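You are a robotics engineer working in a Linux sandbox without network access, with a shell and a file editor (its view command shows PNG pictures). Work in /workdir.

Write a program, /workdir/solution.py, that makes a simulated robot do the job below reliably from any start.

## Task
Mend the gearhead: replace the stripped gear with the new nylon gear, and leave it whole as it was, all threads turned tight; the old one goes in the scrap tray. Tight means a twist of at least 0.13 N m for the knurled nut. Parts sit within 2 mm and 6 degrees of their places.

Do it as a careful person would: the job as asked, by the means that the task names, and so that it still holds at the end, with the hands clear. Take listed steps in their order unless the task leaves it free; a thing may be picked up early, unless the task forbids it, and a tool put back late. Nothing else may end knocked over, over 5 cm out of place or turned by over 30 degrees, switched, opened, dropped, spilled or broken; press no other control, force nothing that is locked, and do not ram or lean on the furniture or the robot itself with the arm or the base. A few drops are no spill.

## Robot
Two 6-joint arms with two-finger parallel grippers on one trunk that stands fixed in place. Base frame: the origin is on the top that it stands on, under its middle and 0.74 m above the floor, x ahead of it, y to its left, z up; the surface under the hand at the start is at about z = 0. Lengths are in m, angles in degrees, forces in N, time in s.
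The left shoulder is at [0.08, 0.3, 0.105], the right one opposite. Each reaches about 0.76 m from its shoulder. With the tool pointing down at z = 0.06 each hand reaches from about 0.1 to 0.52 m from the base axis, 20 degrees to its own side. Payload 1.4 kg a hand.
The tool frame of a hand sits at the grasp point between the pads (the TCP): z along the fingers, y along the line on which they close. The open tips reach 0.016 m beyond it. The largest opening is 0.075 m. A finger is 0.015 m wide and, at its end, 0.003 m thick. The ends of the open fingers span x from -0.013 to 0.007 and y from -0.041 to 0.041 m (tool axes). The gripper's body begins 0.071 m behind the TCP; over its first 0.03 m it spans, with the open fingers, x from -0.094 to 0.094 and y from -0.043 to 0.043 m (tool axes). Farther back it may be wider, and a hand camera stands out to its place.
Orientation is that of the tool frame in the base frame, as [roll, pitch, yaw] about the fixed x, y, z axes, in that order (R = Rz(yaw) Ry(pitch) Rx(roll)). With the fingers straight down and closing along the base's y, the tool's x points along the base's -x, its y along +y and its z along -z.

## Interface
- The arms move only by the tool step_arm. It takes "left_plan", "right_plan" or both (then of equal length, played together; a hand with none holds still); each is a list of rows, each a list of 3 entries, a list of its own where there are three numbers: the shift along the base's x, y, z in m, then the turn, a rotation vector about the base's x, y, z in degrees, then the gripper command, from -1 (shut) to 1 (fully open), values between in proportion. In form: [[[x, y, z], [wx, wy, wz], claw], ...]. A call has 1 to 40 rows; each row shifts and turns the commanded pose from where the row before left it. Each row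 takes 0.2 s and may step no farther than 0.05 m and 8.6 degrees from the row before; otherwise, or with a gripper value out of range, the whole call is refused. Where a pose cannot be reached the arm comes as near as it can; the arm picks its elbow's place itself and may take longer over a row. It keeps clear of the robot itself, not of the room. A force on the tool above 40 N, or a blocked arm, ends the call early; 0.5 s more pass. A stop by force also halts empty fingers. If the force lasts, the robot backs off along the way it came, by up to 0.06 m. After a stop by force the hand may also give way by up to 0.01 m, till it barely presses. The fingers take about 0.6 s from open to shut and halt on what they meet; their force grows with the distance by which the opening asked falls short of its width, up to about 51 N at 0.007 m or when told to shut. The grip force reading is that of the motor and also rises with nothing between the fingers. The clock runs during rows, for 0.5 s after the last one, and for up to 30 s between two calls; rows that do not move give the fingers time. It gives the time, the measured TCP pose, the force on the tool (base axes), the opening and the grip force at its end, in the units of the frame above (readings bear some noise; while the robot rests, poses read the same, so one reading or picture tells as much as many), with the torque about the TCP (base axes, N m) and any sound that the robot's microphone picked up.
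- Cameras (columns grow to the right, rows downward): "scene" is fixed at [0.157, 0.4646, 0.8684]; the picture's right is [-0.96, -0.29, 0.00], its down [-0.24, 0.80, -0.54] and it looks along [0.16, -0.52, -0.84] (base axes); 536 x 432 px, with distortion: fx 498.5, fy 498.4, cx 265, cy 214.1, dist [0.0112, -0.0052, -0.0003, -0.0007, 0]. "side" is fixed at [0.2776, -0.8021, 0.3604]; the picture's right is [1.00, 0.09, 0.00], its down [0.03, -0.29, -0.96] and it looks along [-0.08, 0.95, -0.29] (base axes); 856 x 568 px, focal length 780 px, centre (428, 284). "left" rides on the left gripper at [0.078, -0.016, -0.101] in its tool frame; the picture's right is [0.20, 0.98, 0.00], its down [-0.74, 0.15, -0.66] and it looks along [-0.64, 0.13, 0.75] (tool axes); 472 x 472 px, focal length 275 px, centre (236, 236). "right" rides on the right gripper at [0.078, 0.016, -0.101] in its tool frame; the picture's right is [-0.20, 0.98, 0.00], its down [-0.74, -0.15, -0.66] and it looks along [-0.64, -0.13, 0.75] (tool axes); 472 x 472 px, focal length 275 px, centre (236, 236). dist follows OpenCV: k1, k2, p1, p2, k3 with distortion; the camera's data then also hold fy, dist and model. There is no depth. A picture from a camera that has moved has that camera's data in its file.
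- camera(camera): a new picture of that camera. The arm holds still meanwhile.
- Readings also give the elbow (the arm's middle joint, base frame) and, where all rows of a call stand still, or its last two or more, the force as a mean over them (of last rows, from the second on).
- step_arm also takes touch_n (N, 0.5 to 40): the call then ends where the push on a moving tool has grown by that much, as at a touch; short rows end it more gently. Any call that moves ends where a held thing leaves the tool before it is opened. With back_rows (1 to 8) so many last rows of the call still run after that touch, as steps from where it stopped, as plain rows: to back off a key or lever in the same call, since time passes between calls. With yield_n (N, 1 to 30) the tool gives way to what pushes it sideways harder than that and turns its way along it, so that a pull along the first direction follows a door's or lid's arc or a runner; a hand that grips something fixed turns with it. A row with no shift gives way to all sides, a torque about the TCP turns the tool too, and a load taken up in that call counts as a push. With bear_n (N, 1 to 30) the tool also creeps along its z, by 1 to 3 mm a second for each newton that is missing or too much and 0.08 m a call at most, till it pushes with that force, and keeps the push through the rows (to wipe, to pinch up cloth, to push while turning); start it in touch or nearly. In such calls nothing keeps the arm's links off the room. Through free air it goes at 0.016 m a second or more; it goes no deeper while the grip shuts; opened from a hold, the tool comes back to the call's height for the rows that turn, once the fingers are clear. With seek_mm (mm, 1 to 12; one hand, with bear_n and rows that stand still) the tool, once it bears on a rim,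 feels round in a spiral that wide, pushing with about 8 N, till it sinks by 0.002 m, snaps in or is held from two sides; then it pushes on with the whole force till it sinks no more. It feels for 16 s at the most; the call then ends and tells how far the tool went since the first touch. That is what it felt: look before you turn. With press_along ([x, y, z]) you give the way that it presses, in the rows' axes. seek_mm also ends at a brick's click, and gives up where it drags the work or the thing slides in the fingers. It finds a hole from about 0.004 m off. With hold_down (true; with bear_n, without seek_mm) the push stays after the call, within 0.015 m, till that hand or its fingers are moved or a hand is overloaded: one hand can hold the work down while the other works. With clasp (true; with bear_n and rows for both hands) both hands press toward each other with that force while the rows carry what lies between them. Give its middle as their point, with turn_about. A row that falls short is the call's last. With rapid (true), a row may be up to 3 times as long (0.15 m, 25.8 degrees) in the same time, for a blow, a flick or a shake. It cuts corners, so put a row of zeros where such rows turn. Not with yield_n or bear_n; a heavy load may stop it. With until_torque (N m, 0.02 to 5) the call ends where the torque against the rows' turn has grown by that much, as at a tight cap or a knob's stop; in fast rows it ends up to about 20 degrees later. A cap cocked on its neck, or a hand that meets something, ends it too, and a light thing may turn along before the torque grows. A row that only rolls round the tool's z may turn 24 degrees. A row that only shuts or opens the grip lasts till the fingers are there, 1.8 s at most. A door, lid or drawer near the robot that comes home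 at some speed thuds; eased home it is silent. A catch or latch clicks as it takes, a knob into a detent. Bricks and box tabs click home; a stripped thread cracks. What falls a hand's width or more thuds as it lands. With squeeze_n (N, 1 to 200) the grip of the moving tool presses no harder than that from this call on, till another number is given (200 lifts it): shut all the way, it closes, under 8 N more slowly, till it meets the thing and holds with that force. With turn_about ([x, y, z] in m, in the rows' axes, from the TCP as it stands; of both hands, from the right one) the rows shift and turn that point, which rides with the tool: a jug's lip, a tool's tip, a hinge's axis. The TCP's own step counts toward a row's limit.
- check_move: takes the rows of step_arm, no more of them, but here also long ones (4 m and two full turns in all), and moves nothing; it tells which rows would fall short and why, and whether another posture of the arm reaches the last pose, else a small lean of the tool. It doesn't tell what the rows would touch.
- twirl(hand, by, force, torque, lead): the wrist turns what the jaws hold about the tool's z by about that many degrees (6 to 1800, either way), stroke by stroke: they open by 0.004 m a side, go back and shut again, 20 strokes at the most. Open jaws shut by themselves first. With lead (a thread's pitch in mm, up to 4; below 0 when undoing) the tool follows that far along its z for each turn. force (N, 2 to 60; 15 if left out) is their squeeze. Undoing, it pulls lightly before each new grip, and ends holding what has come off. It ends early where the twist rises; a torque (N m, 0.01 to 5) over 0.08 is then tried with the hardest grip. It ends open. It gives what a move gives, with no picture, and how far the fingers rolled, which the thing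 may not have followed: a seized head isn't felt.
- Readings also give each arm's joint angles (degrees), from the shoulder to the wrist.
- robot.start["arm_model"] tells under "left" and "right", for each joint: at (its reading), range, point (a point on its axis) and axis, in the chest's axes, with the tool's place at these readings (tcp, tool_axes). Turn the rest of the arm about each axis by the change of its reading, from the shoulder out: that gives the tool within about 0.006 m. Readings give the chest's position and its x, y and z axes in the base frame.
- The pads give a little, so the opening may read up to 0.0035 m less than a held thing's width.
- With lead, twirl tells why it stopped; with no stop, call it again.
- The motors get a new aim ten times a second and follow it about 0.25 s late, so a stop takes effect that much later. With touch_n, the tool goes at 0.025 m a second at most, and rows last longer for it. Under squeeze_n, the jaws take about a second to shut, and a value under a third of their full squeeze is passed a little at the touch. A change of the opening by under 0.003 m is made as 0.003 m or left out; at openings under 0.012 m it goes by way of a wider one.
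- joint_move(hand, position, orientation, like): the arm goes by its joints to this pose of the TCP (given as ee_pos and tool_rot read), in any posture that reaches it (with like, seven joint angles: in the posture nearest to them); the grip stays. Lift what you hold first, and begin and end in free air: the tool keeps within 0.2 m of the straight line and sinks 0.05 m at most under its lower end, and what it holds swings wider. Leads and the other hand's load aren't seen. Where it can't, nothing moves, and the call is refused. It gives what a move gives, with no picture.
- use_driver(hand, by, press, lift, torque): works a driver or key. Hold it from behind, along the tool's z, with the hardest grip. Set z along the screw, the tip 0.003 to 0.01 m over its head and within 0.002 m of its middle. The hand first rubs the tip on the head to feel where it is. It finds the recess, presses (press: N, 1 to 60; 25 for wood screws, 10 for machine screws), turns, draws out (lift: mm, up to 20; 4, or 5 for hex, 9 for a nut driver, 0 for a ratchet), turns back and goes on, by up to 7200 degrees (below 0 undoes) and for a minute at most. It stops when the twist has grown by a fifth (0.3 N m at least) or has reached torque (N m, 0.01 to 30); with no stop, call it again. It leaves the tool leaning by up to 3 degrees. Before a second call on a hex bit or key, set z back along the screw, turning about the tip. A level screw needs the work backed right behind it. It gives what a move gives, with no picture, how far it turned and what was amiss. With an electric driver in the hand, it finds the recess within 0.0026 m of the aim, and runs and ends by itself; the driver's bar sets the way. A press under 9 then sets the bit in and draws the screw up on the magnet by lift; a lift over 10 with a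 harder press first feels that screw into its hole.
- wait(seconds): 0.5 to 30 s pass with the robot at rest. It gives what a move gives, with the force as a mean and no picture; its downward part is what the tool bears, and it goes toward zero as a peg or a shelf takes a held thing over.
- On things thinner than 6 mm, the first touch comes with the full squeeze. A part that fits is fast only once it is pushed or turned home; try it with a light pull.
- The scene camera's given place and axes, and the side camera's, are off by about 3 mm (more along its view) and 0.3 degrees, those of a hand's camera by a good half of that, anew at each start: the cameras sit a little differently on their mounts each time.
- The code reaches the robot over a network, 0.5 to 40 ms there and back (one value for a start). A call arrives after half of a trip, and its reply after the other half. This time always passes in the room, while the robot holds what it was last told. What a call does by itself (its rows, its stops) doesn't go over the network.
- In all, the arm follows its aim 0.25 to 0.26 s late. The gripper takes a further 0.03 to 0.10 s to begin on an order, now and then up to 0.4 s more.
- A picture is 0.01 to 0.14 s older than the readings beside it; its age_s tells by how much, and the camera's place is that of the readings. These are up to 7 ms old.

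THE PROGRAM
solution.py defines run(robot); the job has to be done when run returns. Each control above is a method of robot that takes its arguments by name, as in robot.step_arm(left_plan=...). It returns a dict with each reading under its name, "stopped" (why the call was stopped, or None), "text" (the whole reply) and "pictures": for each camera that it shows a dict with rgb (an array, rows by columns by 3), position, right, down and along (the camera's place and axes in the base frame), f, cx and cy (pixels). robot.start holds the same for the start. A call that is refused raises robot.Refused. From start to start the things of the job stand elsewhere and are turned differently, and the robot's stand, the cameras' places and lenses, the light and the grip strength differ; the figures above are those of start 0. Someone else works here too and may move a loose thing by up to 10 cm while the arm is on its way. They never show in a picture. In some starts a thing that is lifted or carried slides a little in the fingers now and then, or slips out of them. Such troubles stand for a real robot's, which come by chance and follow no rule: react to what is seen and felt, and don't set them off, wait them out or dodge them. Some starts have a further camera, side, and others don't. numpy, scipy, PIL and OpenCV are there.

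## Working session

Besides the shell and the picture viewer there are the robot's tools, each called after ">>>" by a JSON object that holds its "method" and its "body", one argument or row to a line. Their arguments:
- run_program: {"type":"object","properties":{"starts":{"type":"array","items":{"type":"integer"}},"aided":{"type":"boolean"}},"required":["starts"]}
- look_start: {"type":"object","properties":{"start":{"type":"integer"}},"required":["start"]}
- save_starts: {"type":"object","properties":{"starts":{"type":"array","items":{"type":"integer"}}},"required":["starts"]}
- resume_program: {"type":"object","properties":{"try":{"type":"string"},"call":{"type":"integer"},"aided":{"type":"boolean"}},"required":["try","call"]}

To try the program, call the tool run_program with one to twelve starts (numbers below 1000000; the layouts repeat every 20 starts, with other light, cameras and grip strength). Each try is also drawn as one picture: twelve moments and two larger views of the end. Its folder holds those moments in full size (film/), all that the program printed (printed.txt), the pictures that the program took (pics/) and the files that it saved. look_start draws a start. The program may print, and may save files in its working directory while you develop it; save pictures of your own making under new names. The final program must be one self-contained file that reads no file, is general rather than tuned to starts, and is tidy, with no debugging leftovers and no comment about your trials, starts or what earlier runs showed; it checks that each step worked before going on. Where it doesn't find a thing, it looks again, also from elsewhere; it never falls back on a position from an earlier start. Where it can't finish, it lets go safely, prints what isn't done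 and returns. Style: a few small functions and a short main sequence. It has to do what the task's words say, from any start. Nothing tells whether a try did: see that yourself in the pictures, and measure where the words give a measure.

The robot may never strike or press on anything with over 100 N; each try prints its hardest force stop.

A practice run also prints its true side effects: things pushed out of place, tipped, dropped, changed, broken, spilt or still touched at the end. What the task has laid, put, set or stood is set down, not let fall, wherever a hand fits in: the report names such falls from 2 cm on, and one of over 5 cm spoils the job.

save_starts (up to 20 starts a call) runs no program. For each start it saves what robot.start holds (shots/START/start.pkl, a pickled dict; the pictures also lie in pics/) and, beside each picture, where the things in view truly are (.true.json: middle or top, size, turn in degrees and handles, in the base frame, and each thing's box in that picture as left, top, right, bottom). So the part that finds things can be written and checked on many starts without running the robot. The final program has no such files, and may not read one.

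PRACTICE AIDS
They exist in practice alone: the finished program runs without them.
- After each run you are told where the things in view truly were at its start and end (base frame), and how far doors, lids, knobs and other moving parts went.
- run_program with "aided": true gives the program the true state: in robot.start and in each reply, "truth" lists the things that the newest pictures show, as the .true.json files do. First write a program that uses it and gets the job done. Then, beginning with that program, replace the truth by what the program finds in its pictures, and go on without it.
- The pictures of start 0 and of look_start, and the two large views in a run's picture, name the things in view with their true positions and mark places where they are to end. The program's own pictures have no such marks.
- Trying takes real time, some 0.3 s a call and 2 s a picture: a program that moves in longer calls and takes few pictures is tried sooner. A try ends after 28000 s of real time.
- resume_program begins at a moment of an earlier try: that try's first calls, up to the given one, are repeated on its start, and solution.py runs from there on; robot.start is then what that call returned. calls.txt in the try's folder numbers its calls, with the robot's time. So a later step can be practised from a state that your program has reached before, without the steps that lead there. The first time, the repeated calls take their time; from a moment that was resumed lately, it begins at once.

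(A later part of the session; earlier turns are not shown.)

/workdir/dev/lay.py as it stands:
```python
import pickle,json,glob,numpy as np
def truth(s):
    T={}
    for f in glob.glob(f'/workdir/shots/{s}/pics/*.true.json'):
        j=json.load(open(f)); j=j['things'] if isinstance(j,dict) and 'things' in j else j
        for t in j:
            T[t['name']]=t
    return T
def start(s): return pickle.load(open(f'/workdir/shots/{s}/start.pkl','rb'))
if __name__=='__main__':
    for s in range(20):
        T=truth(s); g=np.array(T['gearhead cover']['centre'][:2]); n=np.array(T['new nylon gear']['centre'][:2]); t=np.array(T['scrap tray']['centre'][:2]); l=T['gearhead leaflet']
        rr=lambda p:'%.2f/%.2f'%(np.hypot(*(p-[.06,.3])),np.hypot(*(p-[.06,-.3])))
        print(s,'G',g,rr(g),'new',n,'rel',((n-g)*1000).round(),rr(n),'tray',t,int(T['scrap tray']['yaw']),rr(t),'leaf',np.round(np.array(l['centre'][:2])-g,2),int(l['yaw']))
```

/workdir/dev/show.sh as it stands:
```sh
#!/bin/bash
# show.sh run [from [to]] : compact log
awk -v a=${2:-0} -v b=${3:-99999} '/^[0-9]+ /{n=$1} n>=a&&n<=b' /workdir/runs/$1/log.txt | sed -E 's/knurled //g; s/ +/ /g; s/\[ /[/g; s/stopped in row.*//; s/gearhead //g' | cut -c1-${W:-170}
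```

```bash
cd /workdir/dev; cat e5.py; echo ------; cat e4.py; echo; W=200 ./show.sh 009_start7 | grep -vE "^[0-9]+ (camera)" | tail -130
```

```text
def run(robot):
    robot=Spy(robot,('005_start7',14))
    T={t['name']:t for t in robot.start['truth']}
    G=level(np.array(T['gearhead cover']['centre'])*[1,1,0])
    a=Arm(robot,'right')
    a.move(down([.27,-.27,.125],0)); log(a.find_mount())
    nuts=[0,1,2,3]
    def sight():
        v=a.look(); ok=a.locate(v,G,*gearhead_outline(nuts)); log('   true',apply(np.linalg.inv(G),a.pose()[:3,3])*1000,a.pose()[:3,2]); return v
    def where(): log('      at',apply(np.linalg.inv(G),a.pose()[:3,3])*1000,'yaw %.1f'%(a.yaw()/DEG),a.pose()[:2,2]/DEG,a.angles()/DEG)
    p=apply(G,[*STUDS[0],0]); yaw=a.bearing(p)
    a.move(down(p+[0,0,.125],yaw)); sight()
    a.move(down(p+[0,0,.092],yaw),jaws=.03); sight()
    a.settle(down(p+[0,0,.092],yaw))
    a.move(down(p+[0,0,.0725],yaw),pace=.01); a.settle(down(p+[0,0,.0725],yaw)); sight()
    z=.0745
    def roll(y0,y1,z0,z1,step=8,**kw):
        n=int(abs(y1-y0)/step)+1
        aims=[a.aim_for(down(p+[0,0,z0+(z1-z0)*k/n],yaw+(y0+(y1-y0)*k/n)*DEG)) for k in range(1,n+1)]
        steps=[gap(b,c) for b,c in zip(aims,[a.aim]+aims)]
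        a.play(steps,**kw); where()
    a.jaws=.027
    def tr():
        n=min((t for t in robot.last['truth'] if t['name']=='knurled nut'),key=lambda t:norm(np.array(t['centre'][:2])-p[:2]))
        return n['yaw']
    def step(y0,y1,**kw):
        n=int(abs(y1-y0)/8.1)+1
        aims=[a.aim_for(down(p+[0,0,z],yaw+(y0+(y1-y0)*k/n)*DEG)) for k in range(1,n+1)]
        QUIET[1]=True
        a.play([gap(b,c) for b,c in zip(aims,[a.aim]+aims)],**kw)
        QUIET[1]=False
        g=gap(a.aim,a.reading()); q=a.chain.solve(a.aim,a.angles())
        log('y %d lag %.2f j6 %.2f'%(y1,g[5]/DEG,(q-a.angles())[5]/DEG),'Mz',a.read('moment')[2],'F',a.read('wrist_force'),'off',(g[:3]@a.aim[:3,:3]*1000).round(1),'nut',tr(),'gf %.0f o %.1f'%(a.read('finger_force'),a.read('opening')*1000),a.reply['stopped'] or '',[v for k,v in a.reply.items() if 'sound' in k or 'heard' in k])
    roll(0,40,.0725,z); a.settle(down(p+[0,0,z],yaw+40*DEG)); sight()
    a.grip(0); a.play([np.zeros(6)]*3)
    for y in range(40,100,4): step(y,y+4)
    for y in range(100,-60,-4):
        step(y,y-4)
        if norm(gap(a.aim,a.reading())[:2])>.007: break
    sight()
------

def run(robot):
    robot=Spy(robot,('007_start7',74))
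    T={t['name']:t for t in robot.start['truth']}
    G=level(np.array(T['gearhead cover']['centre'])*[1,1,0])
    a=Arm(robot,'right')
    a.move(down([.27,-.27,.125],0)); log(a.find_mount())
    nuts=[0,1,2,3]
    def sight():
        v=a.look(); ok=a.locate(v,G,*gearhead_outline(nuts)); log('   true',apply(np.linalg.inv(G),a.pose()[:3,3])*1000,a.pose()[:3,2]); return v
    def where(): log('      at',apply(np.linalg.inv(G),a.pose()[:3,3])*1000,'yaw %.1f'%(a.yaw()/DEG),a.pose()[:2,2]/DEG,a.angles()/DEG)
    p=apply(G,[*STUDS[0],0]); yaw=a.bearing(p)
    a.move(down(p+[0,0,.125],yaw)); sight()
    a.move(down(p+[0,0,.092],yaw),jaws=.03); sight()
    a.settle(down(p+[0,0,.092],yaw))
    a.move(down(p+[0,0,.0725],yaw),pace=.01); a.settle(down(p+[0,0,.0725],yaw)); sight()
    z=.0745
    def roll(y0,y1,z0,z1,step=8,**kw):
        n=int(abs(y1-y0)/step)+1
        aims=[a.aim_for(down(p+[0,0,z0+(z1-z0)*k/n],yaw+(y0+(y1-y0)*k/n)*DEG)) for k in range(1,n+1)]
        steps=[gap(b,c) for b,c in zip(aims,[a.aim]+aims)]
        a.play(steps,**kw); where()
    a.jaws=.027
    roll(0,-100,.0725,z); sight()
    a.grip(0,squeeze_n=20); where()
    for y in range(-100,100,40): roll(y,y+40,z,z)
    sight()
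    for i in range(5):
        a.grip(.027); where()
        roll(100,-100,z,z,step=22,rapid=True)
        a.grip(0); where()
        roll(-100,100,z,z+.0006); z+=.0006
        sight()
    for i in range(14):
        a.grip(.027); where()
        roll(100,-100,z,z,step=22,rapid=True)
        a.grip(0); where()
        roll(-100,100,z,z+.00055,step=16,rapid=True); z+=.00055
        z0=a.reading()[2,3]
        a.play([np.r_[0,0,.008,0,0,0],np.zeros(6),np.zeros(6)]); where()
        log('   rose',(a.reading()[2,3]-z0)*1000)
        if a.reading()[2,3]-z0>.006: break
        a.play([np.r_[0,0,-.008,0,0,0]]); where()
    sight()
    a.play([np.r_[0,0,.02,0,0,0]]); v=sight()
    def held(v,guess):
        out=np.concatenate([ring((0,0),.0094,.013,28),ring((0,0),.003,.013,12),ring((0,0),.0094,0,28)])
        eye=apply(np.linalg.inv(guess),a.mount[:3,3])
        vis=(out[:,0,2]>0)|((out[:,0,:2]*(eye[:2]-out[:,0,:2])).sum(1)>0)
        f=Fit(v,lambda x:v.project(apply(nudge(guess,x),out),a.mount),lambda x:vis,np.diag(np.array([.002,.0005,.001,.005,.02,.001])**2),(5,3,2,1.5,1.5))
        note('held',v,f); return nudge(guess,f.x)
    H=held(v,pose([0,0,.0215],np.diag([-1.,1,-1]))); log(H)
    off=H[:3,3]
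    def tool(z,y): return down(p+[0,0,z],yaw+y*DEG)@pose(-off)
    a.move(tool(.064,100),pace=.01); a.settle(tool(.064,100),.4*MM); sight(); a.settle(tool(.064,100),.4*MM); where()
    for k in range(5):
        a.play([np.r_[0,0,-.002,0,0,0],np.zeros(6),np.zeros(6)]); log('   nut',apply(np.linalg.inv(G)@a.pose(),off)*1000)
    def turnnut(y0,y1,z0,z1,step=16,**kw):
        n=int(abs(y1-y0)/step)+1
        aims=[a.aim_for(tool(z0+(z1-z0)*k/n,y0+(y1-y0)*k/n)) for k in range(1,n+1)]
        a.play([gap(b,c) for b,c in zip(aims,[a.aim]+aims)]+[np.zeros(6)]*2,rapid=True,**kw); log('   nut',apply(np.linalg.inv(G)@a.pose(),off)*1000,'yaw %.1f'%(a.yaw()/DEG-yaw/DEG))
    z=.058
    turnnut(100,-100,.055,.0545)
    a.play([np.r_[0,0,.008,0,0,0],np.zeros(6),np.zeros(6)]); log('   nut',apply(np.linalg.inv(G)@a.pose(),off)*1000)
    a.move(tool(z,-100))
    for i in range(12):
        a.grip(.027)
        turnnut(-100,100,z,z,24)
        a.grip(0,squeeze_n=10 if i<10 else 20)
        if i<7: turnnut(100,-100,z-.001,z-.0015)
        else:
            for y in range(100,-100,-50): turnnut(y,y-50,z-.001,z-.001)
        z=max(z-.00055,.053)
    sight()

15 step_ r n6 d[-1. -0.3 3.8] w[-0.2 -0.3 40. ] g27.0 -> t12 [300.4 -136.6 72.8] F [2.2, 1.7, 0.7] Mz -0.03 o27.4 gf0 
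 at [-19.318 -59.837 72.505] yaw 73.7 [0.007 -0.2 ] [39.195 12.452 102.617 64.465 90.165 -34.211]
16 step_ r n1 d[-0.2 0.7 1.6] w[0.2 0. 0.1] g27.0 -> t13 [299.3 -136.5 73.2] F [-0.9, -0.8, -0.6] Mz -0.01 o27.4 gf0 
17 step_ r n1 d[0.7 0.6 1.3] w[0.3 -0.2 0. ] g27.0 -> t14 [301. -134.6 75.3] F [-0.1, 0.0, -1.0] Mz 0.0 o27.4 gf0 
18 step_ r n1 d[-0.6 -0.9 -0.4] w[0. 0.1 0. ] g27.0 -> t15 [301.1 -134.5 75.4] F [-0.2, 0.0, -1.2] Mz -0.01 o27.4 gf0 
19 step_ r n1 d[-0.7 -1. -0.5] w[0. 0.1 0. ] g27.0 -> t15 [300.2 -134.9 75.2] F [-0.2, 0.3, 0.1] Mz -0.01 o27.4 gf0 
20 step_ r n1 d[-0. -0.7 -0.3] w[0. 0.1 0. ] g27.0 -> t16 [299.6 -136.2 74.7] F [0.7, -0.4, 0.3] Mz -0.01 o27.4 gf0 
 # locate share 0.90 n 199 [0.2 -0.1 -0.1 0.2 0.1 0.1]
 true [-19.87 -59.49 74.275] [0.001 -0.002 -1. ]
22 step_ r n1 d[0. 0. 0.] w[0. 0. 0.] g0.0 -> t17 [299.9 -136.3 74.6] F [1.18, 1.03, 0.99] Mz -0.01 o17.0 gf51 
 truth: nut [301, -21, 60] t0 y-90 | nut [340, -139, 60] t0 y-90
23 step_ r n3 d[0. 0. 0.] w[0. 0. 0.] g0.0 -> t18 [299.9 -136.3 74.6] F [1.02, 1.01, -0.09] Mz 0.0 o17.0 gf51 
 truth: nut [300, -21, 60] t0 y-90 | nut [301, -139, 60] t0 y-90 | nut [339, -139, 60] t0 y-90
y 44 lag 1.13 j6 -1.09 Mz -0.03 F [-0.6, -0.6, -1.0] off [-0.3 -0.4 -0.3] nut -87.0 gf 51 o 17.0 []
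y 48 lag 0.93 j6 -0.87 Mz -0.1 F [-3.9, -0.6, -0.7] off [-0.3 -0.8 -0.3] nut -83.0 gf 51 o 17.0 []
y 52 lag 0.83 j6 -0.89 Mz -0.05 F [2.5, 0.7, 1.6] off [0. -0. -0.1] nut -79.0 gf 52 o 17.0 []
y 56 lag 1.13 j6 -0.96 Mz -0.07 F [-2.7, -0.2, -0.5] off [-0.8 -0.1 -0.2] nut -75.0 gf 52 o 17.0 []
y 60 lag 0.93 j6 -0.89 Mz -0.02 F [-0.4, -0.4, -0.3] off [0.1 0. -0.1] nut -71.0 gf 51 o 17.0 []
y 64 lag 0.43 j6 -0.45 Mz -0.04 F [-3.3, -2.4, 0.6] off [-0.2 -0.1 0.1] nut -67.0 gf 51 o 17.0 []
y 68 lag 1.03 j6 -0.87 Mz -0.04 F [0.3, 1.5, 2.5] off [-0.3 0.5 -0.1] nut -63.0 gf 51 o 17.0 []
y 72 lag 0.63 j6 -0.64 Mz -0.06 F [0.1, -0.1, 0.3] off [0.1 0.2 -0. ] nut -59.0 gf 51 o 17.0 []
y 76 lag 0.53 j6 -0.35 Mz -0.05 F [1.3, 2.1, 0.9] off [-0. 0.4 0.1] nut -55.0 gf 51 o 17.0 []
y 80 lag 0.73 j6 -0.45 Mz -0.06 F [-2.4, -1.2, 1.2] off [-0.7 0.3 -0.2] nut -51.0 gf 51 o 17.0 []
y 84 lag 1.03 j6 -0.89 Mz 0.01 F [0.5, 0.2, 1.6] off [-0. 0.5 0.1] nut -48.0 gf 51 o 17.0 []
y 88 lag 0.83 j6 -0.71 Mz -0.05 F [-0.1, -1.1, 0.7] off [-0.3 0.4 0.2] nut -44.0 gf 51 o 17.0 []
y 92 lag 0.83 j6 -0.83 Mz -0.03 F [0.4, -1.3, -0.4] off [0. 0.4 0.3] nut -40.0 gf 51 o 17.0 []
y 96 lag 0.73 j6 -0.64 Mz -0.05 F [0.5, 0.2, 0.0] off [0.1 0.4 0.2] nut -36.0 gf 51 o 17.0 []
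y 100 lag 0.83 j6 -0.78 Mz -0.05 F [1.0, 0.2, 1.3] off [0.1 0.8 0.4] nut -32.0 gf 51 o 17.0 []
y 96 lag -0.37 j6 0.42 Mz 0.03 F [-1.1, -2.4, 0.2] off [0. 0.6 0.3] nut -34.0 gf 51 o 17.0 []
y 92 lag -0.67 j6 0.80 Mz 0.05 F [0.0, -0.4, -0.1] off [-0.3 0.5 0.2] nut -38.0 gf 51 o 17.0 []
y 88 lag -0.37 j6 0.34 Mz 0.06 F [-2.8, -4.5, -0.7] off [-0.2 0.1 0.4] nut -42.0 gf 51 o 17.0 []
y 84 lag -0.67 j6 0.64 Mz 0.03 F [-0.3, -0.1, 0.5] off [-0.6 0.4 0.5] nut -46.0 gf 51 o 17.0 []
y 80 lag -0.37 j6 0.28 Mz 0.06 F [-2.0, -1.9, -0.1] off [-0.7 0.1 0.3] nut -50.0 gf 52 o 17.0 []
y 76 lag -0.47 j6 0.35 Mz 0.04 F [1.4, 0.6, -0.5] off [-0.7 0.3 0.6] nut -54.0 gf 51 o 17.0 []
y 72 lag -0.67 j6 0.67 Mz 0.06 F [-2.4, -0.6, 0.1] off [-1.1 0.2 0.2] nut -58.0 gf 51 o 17.0 []
y 68 lag -0.77 j6 0.44 Mz 0.13 F [-0.7, -1.1, -0.5] off [0.1 0.1 0.3] nut -62.0 gf 51 o 17.0 []
y 64 lag -0.87 j6 0.78 Mz 0.07 F [-0.5, -0.2, 0.3] off [-0.9 0.4 -0.1] nut -66.0 gf 51 o 17.0 []
y 60 lag -0.47 j6 0.33 Mz 0.02 F [-0.8, -1.2, 0.7] off [-1.3 0.3 0. ] nut -70.0 gf 51 o 17.0 []
y 56 lag -0.47 j6 0.27 Mz 0.04 F [-2.5, -2.4, -0.2] off [-1.5 -0.1 0.1] nut -74.0 gf 51 o 17.0 []
y 52 lag -0.57 j6 0.47 Mz 0.01 F [-2.0, 0.4, -0.7] off [-1.3 0.3 0. ] nut -78.0 gf 51 o 17.0 []
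y 48 lag -0.77 j6 0.59 Mz 0.02 F [0.2, -0.3, 0.5] off [-1.2 0.5 0.2] nut -82.0 gf 51 o 17.0 []
y 44 lag -0.67 j6 0.50 Mz 0.06 F [0.6, 1.0, 2.1] off [-1.1 0.6 0.1] nut -86.0 gf 51 o 17.0 []
y 40 lag -0.87 j6 0.58 Mz 0.07 F [-0.8, -2.3, 0.5] off [-1.4 0.2 -0. ] nut -90.0 gf 51 o 17.0 []
y 36 lag -1.07 j6 0.75 Mz 0.08 F [-1.7, -1.7, 0.1] off [-1.3 0.4 -0.1] nut -93.0 gf 51 o 17.0 []
y 32 lag -1.37 j6 0.82 Mz 0.11 F [-1.5, -4.2, -0.6] off [-0.7 -0.9 -0.2] nut -97.0 gf 51 o 17.0 []
y 28 lag -1.57 j6 1.19 Mz 0.09 F [1.0, 1.1, 0.2] off [-0.7 0.7 -0.2] nut -101.0 gf 51 o 17.0 []
y 24 lag -1.57 j6 1.16 Mz 0.2 F [3.0, 1.1, -0.6] off [-0.3 0.6 -0.2] nut -105.0 gf 51 o 17.0 []
y 20 lag -1.87 j6 1.45 Mz 0.12 F [0.1, -0.1, 1.4] off [-0.4 0.7 -0.3] nut -108.0 gf 51 o 17.0 []
y 16 lag -2.16 j6 1.68 Mz 0.16 F [2.0, 0.5, 0.2] off [-0.5 0.8 -0.3] nut -112.0 gf 51 o 17.0 []
y 12 lag -2.26 j6 1.81 Mz 0.32 F [3.1, 0.3, 1.1] off [-0.2 0.6 -0.3] nut -116.0 gf 51 o 17.0 []
y 8 lag -2.47 j6 1.96 Mz 0.23 F [0.4, -0.9, 1.5] off [-1.5 0.9 -0.1] nut -119.0 gf 51 o 17.0 []
y 4 lag -2.97 j6 2.46 Mz 0.23 F [0.1, -0.1, 0.3] off [-0.5 0.8 -0.5] nut -122.0 gf 51 o 17.0 []
y 0 lag -3.07 j6 2.59 Mz 0.26 F [-0.4, -0.5, 0.4] off [-0.7 0.9 -0.6] nut -125.0 gf 51 o 17.0 []
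y -4 lag -3.37 j6 2.87 Mz 0.49 F [-3.1, -0.5, -0.7] off [-0.8 1.2 -0.6] nut -128.0 gf 51 o 17.0 []
y -8 lag -3.56 j6 2.98 Mz 0.37 F [1.2, -0.2, 1.2] off [0.1 0.9 -0.5] nut -130.0 gf 51 o 17.0 []
y -12 lag -3.36 j6 2.74 Mz 0.32 F [0.9, -0.6, -0.6] off [0.3 0.9 -0.6] nut -130.0 gf 51 o 17.4 []
y -16 lag -2.57 j6 2.32 Mz 0.19 F [-2.2, 1.0, 1.1] off [0.2 1.1 -0.6] nut -130.0 gf 51 o 17.4 []
y -20 lag -2.17 j6 1.77 Mz 0.29 F [2.0, -1.4, 5.4] off [1. 0.1 -1. ] nut -130.0 gf 51 o 17.4 []
y -24 lag -1.97 j6 1.61 Mz 0.21 F [-1.4, -3.5, -0.4] off [-0.2 0.8 -0.7] nut -130.0 gf 50 o 17.0 []
y -28 lag -1.97 j6 1.79 Mz 0.1 F [-2.9, -1.1, -0.4] off [1. 0.9 -0.9] nut -130.0 gf 51 o 17.0 []
y -32 lag -2.47 j6 2.27 Mz 0.21 F [1.8, 0.2, 1.2] off [0.9 0.7 -0.8] nut -131.0 gf 51 o 17.0 []
y -36 lag -3.07 j6 2.83 Mz 0.26 F [0.7, -0.1, 1.9] off [1.2 0.9 -0.9] nut -131.0 gf 51 o 17.0 []
y -40 lag -3.37 j6 3.01 Mz 0.41 F [1.3, 0.4, 1.6] off [1.2 0.8 -0.8] nut -131.0 gf 51 o 17.0 []
y -44 lag -2.87 j6 2.49 Mz 0.28 F [2.8, -0.2, 0.9] off [1. 0.7 -0.8] nut -131.0 gf 51 o 17.4 []
y -48 lag -2.77 j6 2.40 Mz 0.25 F [-1.1, 0.8, -5.3] off [-0.1 1.5 -0.4] nut -132.0 gf 50 o 17.4 []
y -52 lag -2.27 j6 1.82 Mz 0.17 F [-1.0, -0.3, 0.1] off [0.7 0.9 -0.9] nut -132.0 gf 51 o 17.4 []
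y -56 lag -1.97 j6 1.65 Mz 0.13 F [0.9, -0.4, 1.6] off [0.3 0.7 -0.8] nut -132.0 gf 51 o 17.0 []
y -60 lag -2.07 j6 1.72 Mz 0.16 F [1.2, -1.0, -0.4] off [0.8 0.7 -1. ] nut -132.0 gf 51 o 17.0 []
 # locate share 0.92 n 183 [-0.6 0.1 -0.1 0.1 0.9 5.9]
 true [-19.47 -59.529 73.392] [0.002 -0.012 -1. ]
```

```bash
cd /workdir/dev; mkdir -p old/v2; cp c?_*.py old/v2/; cat ed.py; python3 lay.py; python3 - <<'E'
import lay
for s in (0,5,9):
    T=lay.truth(s)
    print(s,[(k,[round(x,3) for x in v.get('centre',v.get('top',[0,0,0]))],v.get('size')) for k,v in T.items()])
E
```

```text
def sub(f,a,b):
    s=open(f).read(); assert s.count(a)==1,(f,a,s.count(a)); open(f,'w').write(s.replace(a,b))
def cut(f,a,b,new):
    s=open(f).read(); i=s.index(a); j=s.index(b,i) if b else len(s); open(f,'w').write(s[:i]+new+s[j:])
0 G [ 0.32 -0.08] 0.46/0.34 new [ 0.258 -0.239] rel [ -62. -159.] 0.57/0.21 tray [0.481 0.233] -128 0.43/0.68 leaf [ 0.23 -0.01] -102
1 G [ 0.27 -0.08] 0.43/0.30 new [0.372 0.007] rel [102.  87.] 0.43/0.44 tray [0.209 0.162] -56 0.20/0.49 leaf [0.31 0.07] -77
2 G [ 0.32 -0.03] 0.42/0.37 new [ 0.277 -0.213] rel [ -43. -183.] 0.56/0.23 tray [0.337 0.3  ] -68 0.28/0.66 leaf [0.31 0.01] -75
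3 G [ 0.22 -0.13] 0.46/0.23 new [ 0.3  -0.22] rel [ 80. -90.] 0.57/0.25 tray [0.245 0.064] -121 0.30/0.41 leaf [0.29 0.11] -78
4 G [0.27 0.02] 0.35/0.38 new [0.093 0.002] rel [-177.  -18.] 0.30/0.30 tray [0.38  0.342] -61 0.32/0.72 leaf [ 0.3  -0.04] -79
5 G [ 0.32 -0.13] 0.50/0.31 new [ 0.301 -0.271] rel [ -19. -141.] 0.62/0.24 tray [0.426 0.135] -74 0.40/0.57 leaf [ 0.24 -0.05] -93
6 G [ 0.22 -0.13] 0.46/0.23 new [ 0.218 -0.327] rel [  -2. -197.] 0.65/0.16 tray [0.227 0.215] -109 0.19/0.54 leaf [ 0.25 -0.  ] -74
7 G [ 0.32 -0.08] 0.46/0.34 new [ 0.152 -0.1  ] rel [-168.  -20.] 0.41/0.22 tray [0.428 0.192] -107 0.38/0.61 leaf [ 0.33 -0.04] -86
8 G [ 0.32 -0.08] 0.46/0.34 new [ 0.329 -0.218] rel [   9. -138.] 0.58/0.28 tray [0.284 0.259] -63 0.23/0.60 leaf [0.26 0.05] -80
9 G [ 0.32 -0.08] 0.46/0.34 new [ 0.194 -0.077] rel [-126.    3.] 0.40/0.26 tray [0.272 0.265] -94 0.21/0.60 leaf [ 0.25 -0.01] -101
10 G [0.27 0.02] 0.35/0.38 new [ 0.106 -0.013] rel [-164.  -33.] 0.32/0.29 tray [0.248 0.26 ] -101 0.19/0.59 leaf [0.26 0.11] -86
11 G [ 0.22 -0.13] 0.46/0.23 new [ 0.237 -0.266] rel [  17. -136.] 0.59/0.18 tray [0.278 0.099] -105 0.30/0.45 leaf [ 0.31 -0.02] -100
12 G [ 0.32 -0.03] 0.42/0.37 new [ 0.286 -0.212] rel [ -34. -182.] 0.56/0.24 tray [0.308 0.207] -91 0.26/0.56 leaf [ 0.3  -0.04] -85
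13 G [ 0.27 -0.13] 0.48/0.27 new [ 0.255 -0.001] rel [-15. 129.] 0.36/0.36 tray [0.252 0.145] -71 0.25/0.48 leaf [0.26 0.13] -77
14 G [ 0.27 -0.13] 0.48/0.27 new [ 0.17  -0.179] rel [-100.  -49.] 0.49/0.16 tray [0.287 0.218] -115 0.24/0.57 leaf [0.26 0.03] -104
15 G [ 0.32 -0.03] 0.42/0.37 new [ 0.406 -0.01 ] rel [86. 20.] 0.46/0.45 tray [0.411 0.149] -77 0.38/0.57 leaf [0.28 0.13] -88
16 G [ 0.27 -0.08] 0.43/0.30 new [ 0.37  -0.193] rel [ 100. -113.] 0.58/0.33 tray [0.216 0.151] -65 0.22/0.48 leaf [ 0.29 -0.08] -87
17 G [ 0.32 -0.08] 0.46/0.34 new [ 0.353 -0.293] rel [  33. -213.] 0.66/0.29 tray [0.351 0.131] -92 0.34/0.52 leaf [ 0.21 -0.  ] -91
18 G [0.27 0.02] 0.35/0.38 new [ 0.342 -0.024] rel [ 72. -44.] 0.43/0.39 tray [0.222 0.21 ] -123 0.19/0.54 leaf [0.27 0.12] -87
19 G [ 0.32 -0.08] 0.46/0.34 new [ 0.232 -0.135] rel [-88. -55.] 0.47/0.24 tray [0.372 0.208] -115 0.33/0.60 leaf [0.3  0.01] -105
0 [('gearhead cover', [0.32, -0.08, 0.041], [0.136, 0.058, 0.034]), ('new nylon gear', [0.258, -0.239, 0.008], [0.042, 0.042, 0.015]), ('output gear', [0.32, -0.11, 0.051], [0.044, 0.044, 0.052]), ('knurled nut', [0.339, -0.139, 0.06], [0.019, 0.019, 0.013]), ('scrap', [0.481, 0.233, 0.004], [0.124, 0.094]), ('scrap tray', [0.481, 0.233, 0.018], [0.13, 0.1, 0.035]), ('parts tray', [0.39, -0.41, 0.01], [0.13, 0.1, 0.02]), ('gearhead leaflet', [0.548, -0.09, 0.133], [0.42, 0.193, 0.265]), ('taped stock carton', [0.695, -0.53, 0.055], [0.24, 0.16, 0.11])]
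5 [('gearhead cover', [0.32, -0.13, 0.041], [0.136, 0.058, 0.034]), ('new nylon gear', [0.301, -0.271, 0.008], [0.042, 0.042, 0.015]), ('output gear', [0.32, -0.16, 0.051], [0.044, 0.044, 0.052]), ('knurled nut', [0.339, -0.189, 0.06], [0.019, 0.019, 0.013]), ('scrap', [0.426, 0.135, 0.004], [0.124, 0.094]), ('scrap tray', [0.426, 0.135, 0.018], [0.13, 0.1, 0.035]), ('gearhead leaflet', [0.563, -0.184, 0.133], [0.42, 0.193, 0.265]), ('parts tray', [0.39, -0.46, 0.01], [0.13, 0.1, 0.02]), ('taped stock carton', [0.695, -0.58, 0.055], [0.24, 0.16, 0.11])]
9 [('gearhead cover', [0.32, -0.08, 0.041], [0.136, 0.058, 0.034]), ('new nylon gear', [0.194, -0.077, 0.008], [0.042, 0.042, 0.015]), ('output gear', [0.32, -0.11, 0.051], [0.044, 0.044, 0.052]), ('knurled nut', [0.339, -0.139, 0.06], [0.019, 0.019, 0.013]), ('scrap', [0.272, 0.265, 0.004], [0.124, 0.094]), ('parts tray', [0.39, -0.41, 0.01], [0.13, 0.1, 0.02]), ('scrap tray', [0.272, 0.265, 0.018], [0.13, 0.1, 0.035]), ('gearhead leaflet', [0.569, -0.093, 0.133], [0.42, 0.193, 0.265]), ('taped stock carton', [0.695, -0.53, 0.055], [0.24, 0.16, 0.11])]
```

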